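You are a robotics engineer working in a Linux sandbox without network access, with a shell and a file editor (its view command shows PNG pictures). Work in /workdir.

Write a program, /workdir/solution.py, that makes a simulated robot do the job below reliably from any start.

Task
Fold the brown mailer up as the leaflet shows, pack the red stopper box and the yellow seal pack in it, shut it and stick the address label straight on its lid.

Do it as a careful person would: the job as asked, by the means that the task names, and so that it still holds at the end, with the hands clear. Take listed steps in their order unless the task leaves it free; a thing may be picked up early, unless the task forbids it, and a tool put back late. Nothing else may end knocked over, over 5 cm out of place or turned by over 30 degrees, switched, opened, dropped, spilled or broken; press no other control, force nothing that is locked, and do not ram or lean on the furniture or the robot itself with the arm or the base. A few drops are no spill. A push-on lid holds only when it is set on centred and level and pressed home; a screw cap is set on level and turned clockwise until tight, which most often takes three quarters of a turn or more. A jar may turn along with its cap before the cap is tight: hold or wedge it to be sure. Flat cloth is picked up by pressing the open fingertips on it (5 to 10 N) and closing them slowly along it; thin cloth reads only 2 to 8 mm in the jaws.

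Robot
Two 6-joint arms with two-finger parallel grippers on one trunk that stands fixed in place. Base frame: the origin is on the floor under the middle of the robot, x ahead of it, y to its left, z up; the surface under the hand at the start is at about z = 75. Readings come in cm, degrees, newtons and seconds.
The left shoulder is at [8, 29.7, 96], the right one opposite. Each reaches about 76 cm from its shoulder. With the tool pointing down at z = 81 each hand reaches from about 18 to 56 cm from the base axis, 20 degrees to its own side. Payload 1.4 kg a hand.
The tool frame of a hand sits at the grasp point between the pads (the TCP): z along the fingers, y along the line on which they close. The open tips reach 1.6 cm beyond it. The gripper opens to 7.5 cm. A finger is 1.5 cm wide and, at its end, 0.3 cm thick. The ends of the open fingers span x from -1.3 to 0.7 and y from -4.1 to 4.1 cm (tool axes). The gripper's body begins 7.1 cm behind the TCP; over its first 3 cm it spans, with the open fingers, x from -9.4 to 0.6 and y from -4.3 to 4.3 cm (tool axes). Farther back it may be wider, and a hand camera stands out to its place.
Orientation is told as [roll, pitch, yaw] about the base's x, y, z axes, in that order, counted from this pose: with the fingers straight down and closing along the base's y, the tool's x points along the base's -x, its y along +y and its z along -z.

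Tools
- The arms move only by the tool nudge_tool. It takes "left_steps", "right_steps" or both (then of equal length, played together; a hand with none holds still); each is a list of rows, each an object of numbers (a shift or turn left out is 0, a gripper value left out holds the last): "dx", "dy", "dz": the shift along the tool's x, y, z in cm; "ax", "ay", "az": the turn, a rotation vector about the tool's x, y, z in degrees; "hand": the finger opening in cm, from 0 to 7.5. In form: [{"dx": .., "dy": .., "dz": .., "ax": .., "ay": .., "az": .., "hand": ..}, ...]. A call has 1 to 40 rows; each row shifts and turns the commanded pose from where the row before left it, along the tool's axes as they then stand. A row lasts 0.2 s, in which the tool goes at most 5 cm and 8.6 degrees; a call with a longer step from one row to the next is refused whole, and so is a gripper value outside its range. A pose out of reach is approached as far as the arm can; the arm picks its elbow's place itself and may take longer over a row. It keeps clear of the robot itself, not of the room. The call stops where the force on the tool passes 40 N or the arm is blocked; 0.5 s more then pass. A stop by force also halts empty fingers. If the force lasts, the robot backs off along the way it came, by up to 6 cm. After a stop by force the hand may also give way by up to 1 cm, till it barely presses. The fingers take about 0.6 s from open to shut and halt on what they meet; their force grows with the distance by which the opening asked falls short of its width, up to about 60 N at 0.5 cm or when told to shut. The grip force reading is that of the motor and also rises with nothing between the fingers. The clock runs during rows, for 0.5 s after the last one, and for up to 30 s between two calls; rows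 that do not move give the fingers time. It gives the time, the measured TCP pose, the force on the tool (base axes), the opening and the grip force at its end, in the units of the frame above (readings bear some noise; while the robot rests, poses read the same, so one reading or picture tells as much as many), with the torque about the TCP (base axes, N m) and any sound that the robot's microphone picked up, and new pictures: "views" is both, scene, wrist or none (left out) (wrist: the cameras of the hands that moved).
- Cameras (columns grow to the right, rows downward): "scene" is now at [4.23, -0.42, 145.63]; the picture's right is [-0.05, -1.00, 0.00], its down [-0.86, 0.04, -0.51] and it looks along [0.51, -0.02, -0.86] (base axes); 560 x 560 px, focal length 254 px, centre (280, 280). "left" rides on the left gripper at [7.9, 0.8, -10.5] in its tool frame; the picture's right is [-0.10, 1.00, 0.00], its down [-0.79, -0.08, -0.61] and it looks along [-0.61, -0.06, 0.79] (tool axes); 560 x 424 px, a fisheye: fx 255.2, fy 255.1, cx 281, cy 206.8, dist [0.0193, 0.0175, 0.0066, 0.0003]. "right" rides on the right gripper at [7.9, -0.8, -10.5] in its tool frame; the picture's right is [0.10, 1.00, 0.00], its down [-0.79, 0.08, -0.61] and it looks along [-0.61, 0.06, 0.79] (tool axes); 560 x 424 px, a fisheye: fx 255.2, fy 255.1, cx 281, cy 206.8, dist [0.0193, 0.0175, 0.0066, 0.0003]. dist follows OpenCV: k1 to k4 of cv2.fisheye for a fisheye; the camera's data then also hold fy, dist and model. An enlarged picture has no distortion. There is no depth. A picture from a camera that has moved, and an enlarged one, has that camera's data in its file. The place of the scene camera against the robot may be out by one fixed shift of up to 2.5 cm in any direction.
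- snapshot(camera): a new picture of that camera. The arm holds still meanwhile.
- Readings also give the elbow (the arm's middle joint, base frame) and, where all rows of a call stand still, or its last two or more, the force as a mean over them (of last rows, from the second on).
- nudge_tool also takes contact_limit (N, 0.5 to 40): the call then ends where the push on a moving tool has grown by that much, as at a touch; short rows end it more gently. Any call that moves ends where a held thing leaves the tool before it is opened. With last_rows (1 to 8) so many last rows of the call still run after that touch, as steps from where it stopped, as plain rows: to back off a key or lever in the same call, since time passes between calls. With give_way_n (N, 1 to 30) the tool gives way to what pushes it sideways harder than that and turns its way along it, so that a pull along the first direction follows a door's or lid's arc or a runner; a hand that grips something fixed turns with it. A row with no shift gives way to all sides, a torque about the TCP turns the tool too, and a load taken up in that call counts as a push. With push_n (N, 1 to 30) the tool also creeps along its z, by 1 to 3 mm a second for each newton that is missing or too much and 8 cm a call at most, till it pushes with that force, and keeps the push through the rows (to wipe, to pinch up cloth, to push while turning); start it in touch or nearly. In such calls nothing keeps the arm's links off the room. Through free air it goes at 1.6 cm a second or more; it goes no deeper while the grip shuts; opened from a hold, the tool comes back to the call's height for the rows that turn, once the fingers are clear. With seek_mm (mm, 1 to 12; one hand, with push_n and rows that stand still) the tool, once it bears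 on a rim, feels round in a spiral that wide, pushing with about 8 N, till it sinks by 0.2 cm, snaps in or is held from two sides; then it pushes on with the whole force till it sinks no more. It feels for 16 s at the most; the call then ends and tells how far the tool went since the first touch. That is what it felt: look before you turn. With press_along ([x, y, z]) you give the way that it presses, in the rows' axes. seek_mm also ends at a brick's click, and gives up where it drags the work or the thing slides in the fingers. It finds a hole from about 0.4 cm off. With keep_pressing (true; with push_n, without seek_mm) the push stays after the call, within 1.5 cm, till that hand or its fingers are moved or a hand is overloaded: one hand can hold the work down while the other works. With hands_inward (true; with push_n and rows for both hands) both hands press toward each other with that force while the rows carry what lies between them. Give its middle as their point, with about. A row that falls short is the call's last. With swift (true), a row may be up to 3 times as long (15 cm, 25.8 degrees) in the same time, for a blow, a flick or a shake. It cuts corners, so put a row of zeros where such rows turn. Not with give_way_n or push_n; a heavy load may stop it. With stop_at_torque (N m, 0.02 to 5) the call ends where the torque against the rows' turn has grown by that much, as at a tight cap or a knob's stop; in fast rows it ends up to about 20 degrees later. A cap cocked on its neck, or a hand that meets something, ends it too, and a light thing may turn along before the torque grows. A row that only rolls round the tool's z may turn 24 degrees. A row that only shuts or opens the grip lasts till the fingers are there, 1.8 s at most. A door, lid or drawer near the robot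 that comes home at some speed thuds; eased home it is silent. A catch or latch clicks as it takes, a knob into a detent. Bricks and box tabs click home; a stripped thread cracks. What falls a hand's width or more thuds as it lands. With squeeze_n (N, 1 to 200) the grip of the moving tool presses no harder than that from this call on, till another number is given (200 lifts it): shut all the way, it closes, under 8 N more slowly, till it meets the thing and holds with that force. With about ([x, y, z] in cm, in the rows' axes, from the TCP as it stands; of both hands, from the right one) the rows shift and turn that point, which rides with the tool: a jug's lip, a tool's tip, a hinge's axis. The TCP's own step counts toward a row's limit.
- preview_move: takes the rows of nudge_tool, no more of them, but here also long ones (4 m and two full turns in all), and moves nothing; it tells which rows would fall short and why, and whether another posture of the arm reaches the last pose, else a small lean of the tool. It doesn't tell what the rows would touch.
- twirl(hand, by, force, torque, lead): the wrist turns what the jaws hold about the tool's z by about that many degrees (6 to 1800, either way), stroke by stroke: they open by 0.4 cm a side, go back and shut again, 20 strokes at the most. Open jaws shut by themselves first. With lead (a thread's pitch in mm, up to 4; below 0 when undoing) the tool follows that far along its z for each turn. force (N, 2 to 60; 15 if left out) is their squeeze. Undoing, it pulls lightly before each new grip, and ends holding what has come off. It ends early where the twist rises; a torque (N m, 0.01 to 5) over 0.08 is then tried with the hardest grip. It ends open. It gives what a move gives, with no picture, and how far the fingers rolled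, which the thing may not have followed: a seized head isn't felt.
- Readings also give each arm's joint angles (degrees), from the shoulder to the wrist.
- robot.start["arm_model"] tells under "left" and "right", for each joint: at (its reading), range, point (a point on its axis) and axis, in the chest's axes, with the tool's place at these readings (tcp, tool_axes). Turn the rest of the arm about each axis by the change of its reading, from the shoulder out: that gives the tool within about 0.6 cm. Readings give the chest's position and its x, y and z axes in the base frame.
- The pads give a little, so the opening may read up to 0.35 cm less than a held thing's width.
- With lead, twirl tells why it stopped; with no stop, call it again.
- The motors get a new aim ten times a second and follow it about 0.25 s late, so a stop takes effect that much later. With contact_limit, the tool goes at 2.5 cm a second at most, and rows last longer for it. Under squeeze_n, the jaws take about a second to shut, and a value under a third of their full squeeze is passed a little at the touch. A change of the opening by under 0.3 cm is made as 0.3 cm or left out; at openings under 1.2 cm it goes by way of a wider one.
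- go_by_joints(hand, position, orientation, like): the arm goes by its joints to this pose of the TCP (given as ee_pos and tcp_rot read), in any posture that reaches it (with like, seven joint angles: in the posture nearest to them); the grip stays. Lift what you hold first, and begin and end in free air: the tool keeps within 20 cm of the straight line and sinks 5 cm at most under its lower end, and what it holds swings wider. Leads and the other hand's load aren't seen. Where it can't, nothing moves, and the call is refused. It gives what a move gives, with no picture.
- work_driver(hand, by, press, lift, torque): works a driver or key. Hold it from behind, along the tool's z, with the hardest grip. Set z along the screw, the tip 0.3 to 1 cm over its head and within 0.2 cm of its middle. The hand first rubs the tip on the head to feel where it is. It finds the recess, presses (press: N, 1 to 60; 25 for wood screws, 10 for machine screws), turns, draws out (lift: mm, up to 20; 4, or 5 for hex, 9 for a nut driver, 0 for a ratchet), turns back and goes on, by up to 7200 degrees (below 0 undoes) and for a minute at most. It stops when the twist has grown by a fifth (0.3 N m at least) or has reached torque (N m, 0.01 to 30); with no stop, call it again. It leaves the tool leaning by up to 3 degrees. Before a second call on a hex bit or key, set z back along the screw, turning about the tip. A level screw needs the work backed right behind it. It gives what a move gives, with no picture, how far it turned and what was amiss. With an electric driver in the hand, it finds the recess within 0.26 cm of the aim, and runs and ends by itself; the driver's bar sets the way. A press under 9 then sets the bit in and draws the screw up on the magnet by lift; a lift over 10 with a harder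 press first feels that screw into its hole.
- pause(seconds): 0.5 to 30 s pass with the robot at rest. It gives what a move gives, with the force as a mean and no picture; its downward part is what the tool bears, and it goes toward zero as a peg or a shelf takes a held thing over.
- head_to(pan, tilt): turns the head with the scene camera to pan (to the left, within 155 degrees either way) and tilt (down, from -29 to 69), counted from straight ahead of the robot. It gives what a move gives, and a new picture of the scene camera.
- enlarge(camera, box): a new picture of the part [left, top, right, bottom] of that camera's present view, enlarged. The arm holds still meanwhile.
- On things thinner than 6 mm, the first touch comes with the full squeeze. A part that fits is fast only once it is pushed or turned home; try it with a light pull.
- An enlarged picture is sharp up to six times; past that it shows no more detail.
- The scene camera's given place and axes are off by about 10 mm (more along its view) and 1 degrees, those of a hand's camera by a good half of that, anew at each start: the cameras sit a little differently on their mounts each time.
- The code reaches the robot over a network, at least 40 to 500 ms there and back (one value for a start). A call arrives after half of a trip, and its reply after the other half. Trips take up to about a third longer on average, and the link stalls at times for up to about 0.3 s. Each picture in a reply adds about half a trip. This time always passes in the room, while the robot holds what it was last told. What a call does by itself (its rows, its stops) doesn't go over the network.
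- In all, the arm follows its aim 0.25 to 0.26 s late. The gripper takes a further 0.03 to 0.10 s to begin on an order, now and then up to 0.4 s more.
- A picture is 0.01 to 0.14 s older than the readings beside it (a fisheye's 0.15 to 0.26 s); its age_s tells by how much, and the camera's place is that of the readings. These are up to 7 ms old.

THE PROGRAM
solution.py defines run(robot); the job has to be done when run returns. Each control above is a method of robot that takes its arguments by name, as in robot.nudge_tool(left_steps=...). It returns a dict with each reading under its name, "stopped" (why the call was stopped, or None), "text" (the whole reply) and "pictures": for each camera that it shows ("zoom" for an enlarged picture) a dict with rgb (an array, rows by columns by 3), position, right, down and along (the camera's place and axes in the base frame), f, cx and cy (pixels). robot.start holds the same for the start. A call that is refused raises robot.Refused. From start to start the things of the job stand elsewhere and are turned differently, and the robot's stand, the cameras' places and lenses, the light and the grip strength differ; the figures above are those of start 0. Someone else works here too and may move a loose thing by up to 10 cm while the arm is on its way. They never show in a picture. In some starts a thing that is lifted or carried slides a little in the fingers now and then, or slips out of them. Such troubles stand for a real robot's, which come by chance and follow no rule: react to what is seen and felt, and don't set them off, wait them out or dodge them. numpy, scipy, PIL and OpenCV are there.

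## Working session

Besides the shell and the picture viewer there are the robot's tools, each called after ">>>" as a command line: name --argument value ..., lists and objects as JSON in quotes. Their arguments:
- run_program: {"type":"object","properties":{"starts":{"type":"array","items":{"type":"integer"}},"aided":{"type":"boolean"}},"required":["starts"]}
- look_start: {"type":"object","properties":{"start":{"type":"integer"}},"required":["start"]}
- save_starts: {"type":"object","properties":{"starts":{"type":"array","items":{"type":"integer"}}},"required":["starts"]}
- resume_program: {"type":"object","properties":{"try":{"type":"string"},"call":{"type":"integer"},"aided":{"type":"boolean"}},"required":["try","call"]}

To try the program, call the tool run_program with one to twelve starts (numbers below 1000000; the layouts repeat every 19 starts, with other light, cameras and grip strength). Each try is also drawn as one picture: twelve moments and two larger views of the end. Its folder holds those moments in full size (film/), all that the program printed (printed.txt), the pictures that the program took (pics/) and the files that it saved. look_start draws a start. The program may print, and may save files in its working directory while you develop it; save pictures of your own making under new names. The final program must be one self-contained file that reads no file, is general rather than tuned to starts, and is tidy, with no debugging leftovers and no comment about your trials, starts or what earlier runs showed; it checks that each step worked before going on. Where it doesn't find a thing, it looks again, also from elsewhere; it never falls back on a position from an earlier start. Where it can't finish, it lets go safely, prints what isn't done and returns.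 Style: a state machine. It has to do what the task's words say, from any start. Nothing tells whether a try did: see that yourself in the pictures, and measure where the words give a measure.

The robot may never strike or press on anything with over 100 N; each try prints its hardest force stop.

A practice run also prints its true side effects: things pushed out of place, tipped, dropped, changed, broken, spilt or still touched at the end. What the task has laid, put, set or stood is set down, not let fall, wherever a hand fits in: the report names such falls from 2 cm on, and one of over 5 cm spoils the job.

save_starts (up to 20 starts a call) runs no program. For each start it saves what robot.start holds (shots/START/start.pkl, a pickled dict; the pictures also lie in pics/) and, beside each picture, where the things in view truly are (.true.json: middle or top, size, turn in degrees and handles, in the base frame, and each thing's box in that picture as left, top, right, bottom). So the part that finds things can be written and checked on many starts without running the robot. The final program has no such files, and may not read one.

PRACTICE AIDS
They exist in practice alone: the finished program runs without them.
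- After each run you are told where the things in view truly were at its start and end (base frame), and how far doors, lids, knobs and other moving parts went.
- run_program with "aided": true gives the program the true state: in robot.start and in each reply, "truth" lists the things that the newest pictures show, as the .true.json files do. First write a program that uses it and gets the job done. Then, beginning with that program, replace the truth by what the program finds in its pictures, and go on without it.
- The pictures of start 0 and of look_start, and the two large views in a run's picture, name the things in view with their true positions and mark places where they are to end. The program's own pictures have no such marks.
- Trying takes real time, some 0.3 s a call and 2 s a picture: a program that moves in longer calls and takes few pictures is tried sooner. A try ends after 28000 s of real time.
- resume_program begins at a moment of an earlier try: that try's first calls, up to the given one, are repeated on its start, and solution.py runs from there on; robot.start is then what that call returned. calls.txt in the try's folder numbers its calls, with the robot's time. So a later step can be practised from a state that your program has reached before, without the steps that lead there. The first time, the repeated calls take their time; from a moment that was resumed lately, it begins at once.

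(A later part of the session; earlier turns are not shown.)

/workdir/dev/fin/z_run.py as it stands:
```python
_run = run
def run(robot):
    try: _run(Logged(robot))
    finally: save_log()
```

```bash
cd /workdir/dev; cat b.sh; wc -l fin/*; cat fin/a_core.py
```

```text
#!/bin/bash
cd /workdir/dev; python build.py fin/a_core.py fin/b_shape.py fin/c_arms.py fin/d_plan.py fin/e_eyes.py fin/f_moves.py fin/z_dev.py fin/g_job.py fin/z_run.py "$@"
   304 fin/a_core.py
   235 fin/b_shape.py
   151 fin/c_arms.py
   265 fin/d_plan.py
   258 fin/e_eyes.py
   394 fin/f_moves.py
   743 fin/g_job.py
    34 fin/z_dev.py
     4 fin/z_run.py
  2388 total
"""Fold the mailer, pack it, shut it and label it."""
import functools
import itertools
import re
from collections import Counter, namedtuple

import cv2
import numpy as np
from scipy import ndimage
from scipy.optimize import least_squares
from scipy.spatial import cKDTree
from scipy.spatial.distance import cdist
from scipy.spatial.transform import Rotation
from scipy.special import expit


class Trouble(Exception):
    """A step did not go as it should."""


Pose = namedtuple("Pose", "p R opening", defaults=(None,))

SIDE = {"left": 1, "right": -1}
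OTHER = {"left": "right", "right": "left"}
DOWN = np.diag([-1.0, 1.0, -1.0])
EX, EY, EZ = np.eye(3)


def vec(*a):
    return np.array(a, float)


def unit(v):
    return np.asarray(v, float) / np.linalg.norm(v)


def turn(axis, degrees):
    return cv2.Rodrigues(np.asarray(axis, float) * np.radians(degrees))[0]


def rotvec(R):
    return Rotation.from_matrix(R).as_rotvec(degrees=True)


def from_rotvec(v):
    return Rotation.from_rotvec(v, degrees=True).as_matrix()


def from_rpy(rpy):
    return Rotation.from_euler("xyz", rpy, degrees=True).as_matrix() @ DOWN


def heading(v):
    return np.degrees(np.arctan2(v[1], v[0]))


def wrap(a):
    return (a + 180.0) % 360.0 - 180.0


def axes(z, x):
    """Tool axes with the fingers along z and the tool's x as near to x as can be."""
    z = unit(z)
    x = unit(np.asarray(x, float) - z * np.dot(x, z))
    return np.column_stack([x, np.cross(z, x), z])


JOINT_LOW = vec(-148, -88, 2, -88, 2, -118)
JOINT_HIGH = vec(173, 118, 175, 88, 178, 118)


def joints_for(hand, p, R):
    """Joint angles that put the TCP at p with axes R, and the least room (degrees) to a limit."""
    s = SIDE[hand]
    w = p - 16.63 * R[:, 2] - 4.4 * R[:, 0] - vec(6, 30 * s, 96)
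    az = np.arctan2(w[1], w[0])
    radial, lateral = vec(np.cos(az), np.sin(az), 0), vec(-np.sin(az), np.cos(az), 0)
    z = R[:, 2]
    q6 = np.arccos(np.clip(-s * z @ lateral, -1, 1))
    pitch = np.arctan2(z @ radial, z[2]) % (2 * np.pi)
    x0 = radial * np.cos(pitch) - EZ * np.sin(pitch)
    q7 = s * np.arctan2(-np.cross(x0, R[:, 0]) @ z, x0 @ R[:, 0])
    r, h = w @ radial - 2 - 7.4 * np.sin(pitch), w[2] - 7.4 * np.cos(pitch)
    upper, fore, bend = 26.4, np.hypot(24.5, 6), np.arctan2(6, 24.5)
    d = np.hypot(r, h)
    c = (d * d - upper ** 2 - fore ** 2) / (2 * upper * fore)
    elbow = np.arccos(np.clip(c, -1, 1))
    q2 = np.arctan2(r, h) - np.arctan2(fore * np.sin(elbow), upper + fore * np.cos(elbow))
    q4 = elbow + bend
    q = np.degrees([-s * az, q2, q4, pitch - q2 - q4, q6, q7])
    room = min((q - JOINT_LOW).min(), (JOINT_HIGH - q).min(), (upper + fore - d) * 10)
    return q, room


def chain(hand, q):
    """Points on and axes of the six joints, and the TCP's place and axes."""
    s = SIDE[hand]
    steps = (vec(6, 30 * s, 96), vec(2, 0, 0), vec(0, 0, 26.4), vec(-6, 0, 24.5), vec(0, 0, 7.4), vec(0, 0, 0))
    hinges = (-s * EZ, EY, EY, EY, -s * EX, EY)
    p, R, points, dirs = np.zeros(3), np.eye(3), [], []
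    for step, hinge, angle in zip(steps, hinges, q):
        p = p + R @ step
        points.append(p)
        dirs.append(R @ hinge)
        R = R @ turn(hinge, angle)
    return np.array(points), np.array(dirs), p + R @ vec(4.4, -16.63 * s, 0), R @ axes(-s * EY, EX)


def joint_axes(hand, pose):
    return chain(hand, joints_for(hand, pose.p, pose.R)[0])[1]


STIFFNESS = vec(80, 80, 80, 10, 10, 10)


def pushing(hand, pose, force, point):
    """The pose to ask for, so that the soft arm stands at pose and pushes with force at point."""
    q, _ = joints_for(hand, pose.p, pose.R)
    points, dirs, p0, R0 = chain(hand, q)
    torque = np.cross(dirs, (point - points) / 100) @ force
    _, _, p1, R1 = chain(hand, q + np.degrees(torque / STIFFNESS))
    return Pose(pose.p + p1 - p0, R1 @ R0.T @ pose.R, pose.opening)


def swung(pose, centre, T):
    return Pose(centre + T @ (pose.p - centre), T @ pose.R, pose.opening)


def shifted(pose, shift):
    return pose._replace(p=pose.p + shift)


def opened(pose, opening):
    return pose._replace(opening=opening)


def backed(pose, distance):
    return shifted(pose, -distance * pose.R[:, 2])


TABLE = 75.0
DECK = (13.5, 84.0)
CARD = 0.25
TIP = vec(0, 0, 1.6)


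def rectangle(u0, u1, v0, v1):
    return [(u0, v0), (u1, v0), (u1, v1), (u0, v1)]


def cut_out():
    """The blank's panels: parent, a point on the crease, its axis and the outline (u to the lid, v to the left)."""
    tuck = [(25.24, 8.25), (29.6, 8.25), (31.15, 7.6), (31.8, 6.05)]
    ear = [(6.45, 9.48), (6.45, 14.75), (6.8, 15.1), (11.4, 15.1), (12.8, 12.65), (13, 9.48)]
    wing = [(13.5, 8.7), (14.1, 10.7), (15.3, 12.2), (16.9, 13.7), (18.6, 14.85), (22.4, 14.85), (24.55, 8.7)]
    panels = {
        "base": (None, (0, 0), EX, rectangle(-6.15, 6.15, -9.83, 9.83)),
        "front wall": ("base", (-6.15, 0), EY, rectangle(-13.15, -6.15, -9.48, 9.48)),
        "back wall": ("base", (6.15, 0), -EY, rectangle(6.15, 13.23, -9.48, 9.48)),
        "lid": ("back wall", (13.23, 0), -EY, rectangle(13.23, 25.24, -8.7, 8.7)),
        "tuck flap": ("lid", (25.24, 0), -EY, tuck + [(u, -v) for u, v in tuck[::-1]]),
    }
    for hand, s in SIDE.items():
        for name, parent, v0, outline in (
                ("front ear", "front wall", 9.48, [(-u, v) for u, v in ear]),
                ("back ear", "back wall", 9.48, ear),
                ("lid wing", "lid", 8.7, wing),
                ("outer wall", "base", 9.83, rectangle(-6.27, 6.27, 9.83, 16.92)),
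                ("wall top", hand + " outer wall", 16.92, rectangle(-5.85, 5.85, 16.92, 17.6)),
                ("inner wall", hand + " wall top", 17.6, [(-5.85, 17.6), (5.85, 17.6), (5.55, 24.35), (-5.55, 24.35)])):
            panels[f"{hand} {name}"] = (parent, (0, s * v0), s * EX, [(u, s * v) for u, v in outline])
    return {name: (parent, vec(*point, 0), axis, np.c_[outline, np.zeros(len(outline))])
            for name, (parent, point, axis, outline) in panels.items()}


PANELS = cut_out()


def fill(outline, step=1.2):
    """Points all over a flat outline."""
    low, high = outline.min(0), outline.max(0)
    grid = [(u, v, 0) for u in np.arange(low[0], high[0], step) for v in np.arange(low[1], high[1], step)]
    shape = outline[:, :2].astype(np.float32)
    inside = [p for p in grid if cv2.pointPolygonTest(shape, (float(p[0]), float(p[1])), False) > 0]
    rim = [np.linspace(a, b, int(np.linalg.norm(b - a) / step) + 2) for a, b in zip(outline, np.roll(outline, -1, 0))]
    return np.vstack([np.reshape(inside, (-1, 3))] + rim)


FILLED = {name: fill(panel[3]) for name, panel in PANELS.items()}


def placements(origin, M, angles):
    """For each panel, the turn and shift that take it from the flat blank into the room."""
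    placed = {"base": (M, origin + M[:, 2] * CARD / 2)}
    for name, (parent, point, axis, _) in list(PANELS.items())[1:]:
        R, t = placed[parent]
        bend = turn(axis, angles.get(name, 0))
        placed[name] = (R @ bend, t + R @ (point - bend @ point))
    return placed


def block_points(centre, yaw, size):
    """Points on the top and the sides of a block that stands on the table."""
    a, b, height = size
    top = fill(np.c_[rectangle(-a / 2, a / 2, -b / 2, b / 2), np.zeros(4)], 1.5)
    rim = top[(np.abs(top[:, 0]) > a / 2 - 0.01) | (np.abs(top[:, 1]) > b / 2 - 0.01)]
    points = np.vstack([top + EZ * height] + [rim + EZ * z for z in np.arange(1, height - 0.5, 1.5)])
    return points @ turn(EZ, yaw).T + vec(*centre[:2], TABLE)


@functools.lru_cache(maxsize=None)
def hand_balls(opening):
    """Balls (x, y, z, radius in tool axes) that cover the fingers, the body and the camera."""
    balls = []
    for s in (1, -1):
        for z, thick in ((1.2, 0.3), (0, 0.6), (-1.5, 0.9), (-3.2, 1.6), (-5, 2.4), (-7, 2.8)):
            radius = max(0.5, thick / 2)
            for x in np.linspace(0.6 - radius, z - 2.2 + radius, int((2.8 - z) / (1.6 * radius)) + 1):
                balls.append((x, s * (opening + thick) / 2, z, radius))
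    balls += [(x, y, -9, 1.9) for x in np.linspace(-7.8, -1, 4) for y in (-2.8, 0, 2.8)]
    balls += [(-4.4, 0, z, 3.3) for z in (-12, -15)]
    balls += [(2, 0, -11, 1), (4, 0, -11, 1), (6, 0, -11, 1), (8.8, 0, -11.6, 2.6)]
    return np.array(balls)


def arm_balls(hand, q, opening):
    """Centres and radii of balls that cover the hand, the wrist and the arm, in this order."""
    points, _, p, R = chain(hand, q)
    balls = hand_balls(round(opening, 1))
    links = [np.linspace(points[5], points[3], 3), np.linspace(points[3], points[2], 7)[1:],
             np.linspace(points[2], points[1], 7)[1:]]
    centres = np.vstack([p + balls[:, :3] @ R.T] + links)
    return centres, np.r_[balls[:, 3], [3.8] * 3, [3.7] * 12]


def pose_balls(hand, pose):
    return arm_balls(hand, joints_for(hand, pose.p, pose.R)[0], pose.opening or 0)


def gap(a, b):
    """The least distance between two sets of balls."""
    return (cdist(a[0], b[0]) - a[1][:, None] - b[1]).min()


def own_room(centres, radii, hand):
    """How far an arm's balls keep from the robot's deck, its shoulder and its own upper arm."""
    moving, size = centres[:-6], radii[:-6]
    dx, dz = moving[:, 0] - DECK[0], moving[:, 2] - DECK[1]
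    deck = np.hypot(np.maximum(dx, 0), np.maximum(dz, 0)) + np.minimum(np.maximum(dx, dz), 0) - size
    fixed = np.vstack([centres[-6:], vec(6, 30 * SIDE[hand], 88)])
    arm = cdist(moving[:-6], fixed).min(1) - size[:-6] - 3.7
    return min(deck.min() - 2.5, arm.min() - 1)


class Obstacles:
    """What one arm has to keep clear of."""

    def __init__(self, hand, points, other_arm):
        self.hand, self.tree, self.other_arm = hand, cKDTree(points), other_arm

    def room(self, q, opening):
        centres, radii = arm_balls(self.hand, q, opening)
        things = (self.tree.query(centres, distance_upper_bound=12)[0] - radii).min()
        table = (centres[:, 2] - radii).min() - TABLE
        arms = gap((centres, radii), self.other_arm) - 1.5
        return min(things, table, arms, own_room(centres, radii, self.hand), 8)

    def route(self, start, goal, opening, want=3.0):
        """Joint angles to pass on the way from start to goal, and by how much the route is too tight."""
        ends = [(q, chain(self.hand, q), self.room(q, opening)) for q in (start, goal)]

        def pinch(a, b, give_up):
            worst = 0
            steps = np.linspace(a, b, int(np.abs(b - a).max() / 4) + 3)
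            for q in steps[np.argsort(np.abs(np.linspace(-1, 1, len(steps))))]:
                need = min([want] + [room - 0.3 + np.abs(q - end).max() / 12 for end, _, room in ends])
                worst = max(worst, need - self.room(q, opening))
                if worst >= give_up:
                    break
            return worst

        best, least = [start, goal], pinch(start, goal, np.inf)
        chance = np.random.default_rng(0)
        for attempt in range(150):
            if least <= 0:
                break
            spread = 4 + attempt / 8
            vias = []
            for _, (_, _, p, R), _ in ends:
                shift = chance.normal(0, spread / 2, 3) + vec(0, SIDE[self.hand] * 0.4, 0.7) * spread
                q, room = joints_for(self.hand, p + shift - R[:, 2] * chance.uniform(0, spread), R)
                if room > 4 and chance.random() < 0.75:
                    vias.append(q)
            if len(vias) < 2 and attempt % 2:
                middle = np.mean([start, goal], 0) + chance.normal(0, 2 * spread, 6)
                vias = [np.clip(middle, JOINT_LOW + 8, JOINT_HIGH - 8)]
            route, worst = [start] + vias + [goal], 0
            for a, b in zip(route, route[1:]):
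                worst = max(worst, pinch(a, b, least))
                if worst >= least:
                    break
            else:
                best, least = route, worst
        return best, least
```

```bash
cd /workdir/dev; cat fin/c_arms.py fin/d_plan.py
```

```text
def parking(hand):
    return Pose(vec(22, 40 * SIDE[hand], 100), DOWN, 0)


class Arms:
    """The two arms. Poses are true ones: what the motors read is put right by skew and offset."""

    def __init__(self, robot):
        self.robot, self.now, self.clicks, self.unsure = robot, dict(robot.start), 0, set()
        self.skew = {hand: np.zeros(6) for hand in SIDE}
        self.offset = {hand: np.zeros(3) for hand in SIDE}
        self.told = {hand: self.reading(hand) for hand in SIDE}

    def call(self, name, **arguments):
        try:
            reply = getattr(self.robot, name)(**arguments)
        except self.robot.Refused as refusal:
            raise Trouble(f"the robot refused a call: {refusal}") from refusal
        self.now.update(reply)
        self.clicks += "click" in str(reply.get("heard"))
        return reply

    def reading(self, hand):
        return Pose(np.array(self.now[hand + "_ee_pos"], float), from_rpy(self.now[hand + "_tcp_rot"]))

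    def opening(self, hand):
        return self.now[hand + "_opening"]

    def as_true(self, hand, pose, sign=1):
        twist = from_rotvec(sign * self.skew[hand] @ joint_axes(hand, pose))
        return Pose(pose.p + sign * self.offset[hand], twist @ pose.R, pose.opening)

    def as_read(self, hand, pose):
        return self.as_true(hand, pose, -1)

    def pose(self, hand):
        """Where the hand is."""
        return self.as_true(hand, self.reading(hand))

    def aim(self, hand):
        """Where the hand was last told to be."""
        return opened(self.as_true(hand, self.told[hand]), None)

    def point(self, hand, offset):
        """Where a point that rides with the tool is now."""
        pose = self.pose(hand)
        return pose.p + pose.R @ offset

    def balls(self, hand):
        return pose_balls(hand, opened(self.pose(hand), self.opening(hand)))

    def cover(self):
        """Balls round all that the two arms may hide from a camera."""
        centres, radii = (np.concatenate(part) for part in zip(*map(self.balls, SIDE)))
        return centres, radii + np.where(radii > 3, 1.1, 0.3)

    def reaches(self, hand, pose, joints, body):
        """Whether the arm gets there with that many degrees to spare, and that clear of the robot's body."""
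        q, room = joints_for(hand, *self.as_read(hand, pose)[:2])
        return room > joints and own_room(*arm_balls(hand, q, pose.opening or 0), hand) > body

    def rows(self, ways, speed, spin):
        """The rows that lead through the poses, and for each row the pose that it heads for."""
        rows, legs, last = {hand: [] for hand in ways}, [], dict(self.told)
        for leg, goals in enumerate(zip(*ways.values())):
            steps = {hand: (goal.p - last[hand].p, rotvec(last[hand].R.T @ goal.R)) for hand, goal in zip(ways, goals)}
            count = int(np.ceil(max(max(1, np.linalg.norm(shift) / speed, np.linalg.norm(angle) / spin)
                                    for shift, angle in steps.values())))
            legs += [leg] * count
            for (hand, (shift, angle)), goal in zip(steps.items(), goals):
                for i in range(count):
                    R = last[hand].R @ from_rotvec(angle * i / count)
                    row = dict(zip(("dx", "dy", "dz", "ax", "ay", "az"), (np.r_[shift @ R, angle] / count).tolist()))
                    rows[hand].append(row if goal.opening is None else {**row, "hand": float(goal.opening)})
                last[hand] = goal
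        return rows, legs

    def play(self, ways, speed, spin, options):
        length = max(map(len, ways.values()))
        ways = {hand: way + way[-1:] * (length - len(way)) for hand, way in ways.items()}
        rows, legs = self.rows(ways, speed, spin)
        for first in range(0, len(legs), 40):
            steps = {hand + "_steps": rows[hand][first:first + 40] for hand in ways}
            reply = self.call("nudge_tool", **steps, **options)
            if any("out of reach" in key for key in reply):
                self.told.update({hand: self.reading(hand) for hand in ways})
                self.unsure.update(ways)
                raise Trouble("a pose was out of reach")
            if reply["stopped"]:
                # A stop makes both hands' measured poses their commanded ones.
                meant, self.told = self.told, {hand: self.reading(hand) for hand in SIDE}
                self.unsure.update(SIDE)
                row = re.search(r"row (\d+).*left the tool", reply["stopped"])
                if not row:
                    raise Trouble(reply["stopped"])
                leg = legs[min(first + max(int(row[1]) - 1, 0), len(legs) - 1)]
                rest = {hand: ways[hand][leg:] if hand in ways else [opened(meant[hand], None)] for hand in SIDE}
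                return self.play(rest, speed, spin, {})
        self.told.update({hand: way[-1] for hand, way in ways.items()})

    def move(self, ways, speed=3.0):
        """Take each hand through its poses, in rows of at most speed (cm)."""
        ways = {hand: [self.as_read(hand, pose) for pose in way] for hand, way in ways.items()}
        self.play(ways, speed, min(7, 2 + 2.5 * speed), {})

    def go(self, hand, *way, speed=3.0):
        self.move({hand: way}, speed)

    def grip(self, hand, opening, squeeze=200):
        """Move the fingers only."""
        self.play({hand: [opened(self.told[hand], opening)]}, 1, 1, {"squeeze_n": squeeze})

    def anchor(self, hand):
        """After a stop, give the arm its pose anew in the base frame, so that it is known again."""
        if hand in self.unsure:
            pose = self.told[hand]
            rpy = Rotation.from_matrix(pose.R @ DOWN).as_euler("xyz", degrees=True)
            before = self.reading(hand).p - pose.p
            self.call("go_by_joints", hand=hand, position=pose.p.tolist(), orientation=rpy.tolist(),
                      like=list(self.now[hand + "_joint angles"]))
            note("anchored", hand, before, self.reading(hand).p - pose.p, self.reading(OTHER[hand]).p - self.told[OTHER[hand]].p)
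            self.unsure.discard(hand)

    def settle(self, hand, p, rounds=3):
        """Make up for the soft joints until the TCP stands at p. Gives by how much the aim lies off p."""
        for _ in range(rounds):
            error = p - self.pose(hand).p
            size = np.linalg.norm(error)
            if size < 0.25:
                break
            self.go(hand, shifted(self.aim(hand), 0.9 * error * min(1, 3 / size)), speed=0.6)
        return self.aim(hand).p - p

    def way_to(self, hand, pose, points, want=3.0):
        """Poses that lead through free air to pose, clear of the points and of the other arm."""
        goal, room = joints_for(hand, pose.p, pose.R)
        if room < -6:
            raise Trouble(f"the {hand} hand cannot reach its place")
        start = joints_for(hand, *self.aim(hand)[:2])[0]
        opening = max(self.opening(hand) if pose.opening is None else pose.opening, 0)
        route, tight = Obstacles(hand, points, self.balls(OTHER[hand])).route(start, goal, opening, want)
        note("route", hand, len(route), round(tight, 1)) if tight > 0.3 or len(route) > 2 else 0
        way = []
        for a, b in zip(route, route[1:]):
            for count in itertools.count(max(1, int(np.abs(b - a).max() / 6))):
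                leg = [Pose(*chain(hand, q)[2:], pose.opening) for q in np.linspace(a, b, count + 1)]
                if all(np.linalg.norm(m.p - n.p) < 2.95 and np.linalg.norm(rotvec(m.R.T @ n.R)) < 6.8
                       for m, n in zip(leg, leg[1:])):
                    break
            way += leg[1:]
        return way[:-1] + [pose]
class Side:
    """The mailer's axes as one hand sees them: u toward the lid, w toward that hand's side, and z up."""

    def __init__(self, hand, origin, M):
        self.hand, self.sign, self.origin, self.M = hand, SIDE[hand], origin, M

    @classmethod
    def of(cls, hand, place):
        return cls(hand, vec(place[0], place[1], TABLE), turn(EZ, place[2]))

    def along(self, u, w, z):
        return self.M @ vec(u, self.sign * w, z)

    def at(self, u, w, z):
        return self.origin + self.along(u, w, z)

    def local(self, p):
        return (p - self.origin) @ self.M * vec(1, self.sign, 1)

    def tool(self, yaw=0, out=0, back=0, swing=0):
        """Tool axes: turned by yaw, with the hand leaning out to its side and back toward the robot."""
        s = self.sign
        return self.M @ turn(EX, -s * out) @ turn(EY, -back) @ turn(EX, -s * swing) @ turn(EZ, -s * yaw) @ DOWN

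    def finger(self, which, opening):
        """A fingertip in tool axes: -1 is the inner or near finger, 1 the outer or far one, 0 the middle."""
        return TIP + vec(0, self.sign * which * opening / 2, 0)

    def tip(self, spot, lean, opening=0, finger=0, force=None):
        """The pose that has a fingertip at spot and, if a force is given, pushes there with it."""
        point, R = self.at(*spot), self.tool(*lean)
        pose = Pose(point - R @ self.finger(finger, opening), R, opening)
        return pose if force is None else pushing(self.hand, pose, self.along(*force), point)


def put(points, place):
    """Points given in the mailer's axes, in the room."""
    return points @ turn(EZ, place[2]).T + vec(place[0], place[1], TABLE)


def carried(pose, start, goal):
    """The pose of a hand that holds the mailer, once that has gone from one place to another."""
    return shifted(swung(pose, vec(*start[:2], 0), turn(EZ, goal[2] - start[2])), vec(*(goal - start)[:2], 0))


def between(start, goal):
    count = max(np.linalg.norm((goal - start)[:2]) / 2.5, abs(goal[2] - start[2]) / 6)
    return np.linspace(start, goal, int(count) + 2)


def card_points(angles):
    """Points all over the mailer, in its own axes."""
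    placed = placements(np.zeros(3), np.eye(3), angles)
    return np.vstack([FILLED[name] @ R.T + t for name, (R, t) in placed.items()])


def near(place, goal, slack):
    return (np.abs(place - goal) < slack).all()


def sweep(card, places):
    """Points all over the room that the mailer passes on its way through the places."""
    return np.vstack([put(card, place) for a, b in zip(places, places[1:]) for place in between(a, b)])


Need = namedtuple("Need", "hand poses other", defaults=((),))
STATIONS = np.array(list(itertools.product(range(28, 51), range(-10, 19), (0, 5, -5, 10, -10))), float)


ARM_GAP = 0.5


class Room:
    """The table's outline, and points on the things that must stay where they are."""

    def __init__(self, arms, outline, fixed):
        self.arms, self.outline, self.fixed, self.tree = arms, np.float32(outline), fixed, cKDTree(fixed)

    def inside(self, p):
        """How far a point lies within the table's edge."""
        return cv2.pointPolygonTest(self.outline, (float(p[0]), float(p[1])), True)

    def clearance(self, centres, radii=0.0):
        return (self.tree.query(centres, distance_upper_bound=10)[0] - radii).min()

    def takes(self, card, place, margin=2.0):
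        """Whether the mailer lies firmly on the table there, clear of the other things."""
        return self.inside(put(vec(3, 0, 0), place)) > 6 and self.clearance(put(card, place)) > margin

    def admits(self, hand, pose, margin=1.0, joints=4, body=-0.5):
        return self.arms.reaches(hand, pose, joints, body) and self.clearance(*pose_balls(hand, pose)) > margin

    def allows(self, needs, joints=4):
        """Whether each hand can take its poses while the other one stands at the last of its own."""
        for hand, poses, other in needs:
            checks = [(hand, pose) for pose in poses] + [(OTHER[hand], pose) for pose in other]
            if min(joints_for(h, pose.p, pose.R)[1] for h, pose in checks) < joints - 2:
                return False
            if not all(self.admits(h, pose, joints=joints) for h, pose in checks):
                return False
            if other and min(gap(pose_balls(hand, pose), pose_balls(OTHER[hand], other[-1])) for pose in poses) < ARM_GAP:
                return False
        return True

    def station(self, wish, card, needs):
        """The place nearest the wish where the mailer has room and the needs at that place are met."""
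        nearest = STATIONS[np.argsort(np.linalg.norm((STATIONS - wish) * (1, 1, 0.5), axis=1), kind="stable")]
        for joints, count in ((6, 60), (3, 1200)):
            for place in nearest[:count]:
                if self.takes(card, place, 1.5) and self.allows(needs(place), joints):
                    return place
        raise Trouble("found no room to work on the mailer")

    def path(self, card, start, goal, hand, grip):
        """Places through which the hand, gripping the mailer at start, brings it to goal past the fixed things."""
        middle, best = (start + goal) / 2, (-np.inf, None)
        for shift in sorted(itertools.product(range(-8, 9, 2), range(-8, 9, 2), (0,)), key=np.linalg.norm):
            via = middle + shift
            room = self.clearance(sweep(card, [start, via, goal])) if self.admits(hand, carried(grip, start, via)) else -1
            best = max(best, (room, [via, goal]), key=lambda choice: choice[0])
            if room > min(1.4, self.clearance(put(card, start)) - 0.1):
                break
        return best[1]


FLAT = card_points({})[::3]
LOW_CORNER = vec(0.6, 0, 1.6)
NOTCHES = {"wing": (13.75, 11.2, 0.3, 0.95), "back": (6.9, 15.6, 0.7, 0.7),
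           "front": (-6.9, 15.6, -0.7, 0.7), "tuck": (25.3, 8.7, 0.57, 0.82)}
FACING = (("back", "front"), ("tuck", "front"), ("wing", "front"), ("wing", "wing"))
PEG_PAIRS = list(dict.fromkeys(((a, s), (b, -s)) for pair in FACING for a, b in (pair, pair[::-1]) for s in (1, -1)))


def peg_spot(peg, place, out=0.0):
    """Where a fingertip stands in a notch of the flat blank's outline, or that far out of it."""
    (u, v, du, dv), s = NOTCHES[peg[0]], peg[1]
    return put(vec(u + du * out, s * (v + dv * out), 0), place)


def peg_pose(hand, spot):
    """The shut hand with its tip on spot, leaning away from its shoulder no more than its reach needs."""
    away = spot - vec(6, 30 * SIDE[hand], spot[2])
    lean = np.interp(np.linalg.norm(away), (22, 30, 44, 70), (-10, 0, 0, 57))
    R = turn(EZ, heading(away)) @ turn(EY, -lean) @ DOWN
    return Pose(spot - R @ LOW_CORNER, R, 0)


def pegs_fit(room, pair, place, out=0.0):
    poses = {}
    for hand, peg in zip(SIDE, pair):
        spot = peg_spot(peg, place, out)
        poses[hand] = peg_pose(hand, spot)
        if room.inside(spot) < 2 or poses[hand].R[2, 2] > -0.72 or not room.admits(hand, poses[hand], 1.5, 7):
            return False
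    return gap(*(pose_balls(*item) for item in poses.items())) > 3.5 and room.takes(FLAT, place, 1.2 if out else 2)


def shoves(room, start, goal):
    """Strokes (a pair of notches and a place) that bring the flat blank from start to goal."""
    def reached(place, pair, target):
        """How far toward target one stroke gets."""
        last = None
        if pegs_fit(room, pair, place, 2.5):
            for step in between(place, target)[1:]:
                if not pegs_fit(room, pair, step):
                    break
                last = step
        return last

    def finish(place):
        return next(([(pair, goal)] for pair in PEG_PAIRS if np.array_equal(reached(place, pair, goal), goal)), None)

    chance, tree, found = np.random.default_rng(0), [(start, [])], finish(start)
    for attempt in range(1500):
        if found and (len(found) < 3 or attempt > 600):
            break
        place, strokes = min((tree[i] for i in chance.integers(len(tree), size=2)),
                             key=lambda node: abs(node[0][2] - goal[2]) + 35 * len(node[1]))
        pair = PEG_PAIRS[chance.integers(len(PEG_PAIRS))]
        target = vec(chance.uniform(28, 48), chance.uniform(-10, 16), chance.uniform(place[2], goal[2]) + chance.normal(0, 15))
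        end = reached(place, pair, target)
        if end is not None and (not found or len(strokes) + 2 < len(found)):
            tree.append((end, strokes + [(pair, end)]))
            last = finish(end)
            found = tree[-1][1] + last if last else found
    if not found:
        raise Trouble("found no way to square up the blank")
    return found


SIZES = {"yellow seal pack": (9.5, 5.2, 1.8), "red stopper box": (7.5, 5.6, 2.8)}
LABEL = (8.5, 6.0, 0.0)
FEEDER = (12.0, 12.0, 7.5)
Item = namedtuple("Item", "place size")
Grasp = namedtuple("Grasp", "lean back askew roll end")
GRASPS = sorted(itertools.starmap(Grasp, itertools.product(
    (30, 24, 38, 12, 0, -12, 45, 52), (0, 1.5, 3, 4), (0, 12, -12, 22, -22), (0, 10, -10), (0, 180))),
    key=lambda g: abs(g.lean - 30) / 10 + abs(g.askew) / 8 + abs(g.roll) / 4 + g.back / 1.5)
PACKING = [g for g in GRASPS if 22 < g.lean < 42 and g.back == g.roll == 0 and abs(g.askew) < 15]


def corners(size, base=0.0):
    """The corners of a block about the middle of its underside."""
    return np.array(list(itertools.product((-0.5, 0.5), (-0.5, 0.5), (0, 1)))) * size + EZ * base


def item_points(item):
    return block_points(item.place, item.place[2], item.size)


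def taking(grasp, place):
    """The open hand round an item that lies at place."""
    M = turn(EZ, place[2] + grasp.end)
    R = M @ turn(EZ, grasp.askew) @ turn(EY, -grasp.lean) @ turn(EX, grasp.roll) @ DOWN
    tip = put(EZ * (0.8 + 3.3 * abs(np.sin(np.radians(grasp.roll)))), place) - grasp.back * M[:, 0]
    return Pose(tip - R @ TIP, R, 7.5)


def setting(grasp, place, height=0.0):
    """The shut hand that has the item, squared by the jaws, at place and that high over the table."""
    pose = taking(grasp._replace(askew=0, roll=0, end=0), place)
    return opened(shifted(pose, EZ * (height + 3.3 * abs(np.sin(np.radians(grasp.roll))))), 0)


def straddles(pose, item):
    """Whether the open fingers lie on both sides of the item, and cover enough of each."""
    length, width, height = item.size
    grid = np.mgrid[-length / 2:length / 2:0.25, 0:1, 0.1:height:0.25].reshape(3, -1).T
    for s in (1, -1):
        x, y, z = ((put(grid + EY * s * width / 2, item.place) - pose.p) @ pose.R).T
        covered = (z < 1.6) & (x < 0.6) & (x > z - 2.2)
        if covered.sum() < 10 or np.abs(y[covered]).max() > 3.45:
            return False
    return True


def find_grasp(room, item, points, choices, hands=("left",)):
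    """The first hand and grasp that take the item without meeting any of the points."""
    tree = cKDTree(points[points[:, 2] > TABLE + 0.7])
    for (joints, body), hand in itertools.product(((5, 0), (2.5, -1.7)), hands):
        for grasp in choices:
            pose = taking(grasp, item.place)
            if all(room.admits(hand, p, 0.5, joints, body) for p in (pose, shifted(pose, 4 * EZ))):
                centres, radii = pose_balls(hand, pose)
                if (tree.query(centres)[0] - radii).min() > -0.1 and straddles(pose, item):
                    return hand, grasp
    return None


def spare_place(room, item, hand, grasp, busy, points):
    """The nearest place off the busy points where the item can be set down, and later taken for packing."""
    tree, here = cKDTree(busy[:, :2]), item.place[:2]
    spots = sorted(itertools.product(range(26, 68, 2), range(14, 50, 2)), key=lambda spot: np.linalg.norm(spot - here))
    for margin in (4, 2.5, 1):
        for spot in spots:
            if room.inside(spot) < 4.5 or tree.query(spot)[0] < margin + 2.5:
                continue
            for yaw in heading(spot - vec(6, 30)) + vec(0, 20, -20, 40, -40):
                there = Item(vec(*spot, yaw), item.size)
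                rim = item_points(there)
                if (tree.query(rim[:, :2])[0].min() > margin and room.clearance(rim) > 3
                        and all(room.admits(hand, setting(grasp, there.place, z), 1, 6, 0) for z in (0, 6))
                        and find_grasp(room, there, points, [Grasp(30, 0, 0, 0, 0)])):
                    return there.place
    raise Trouble("found no place to put an item aside")
```

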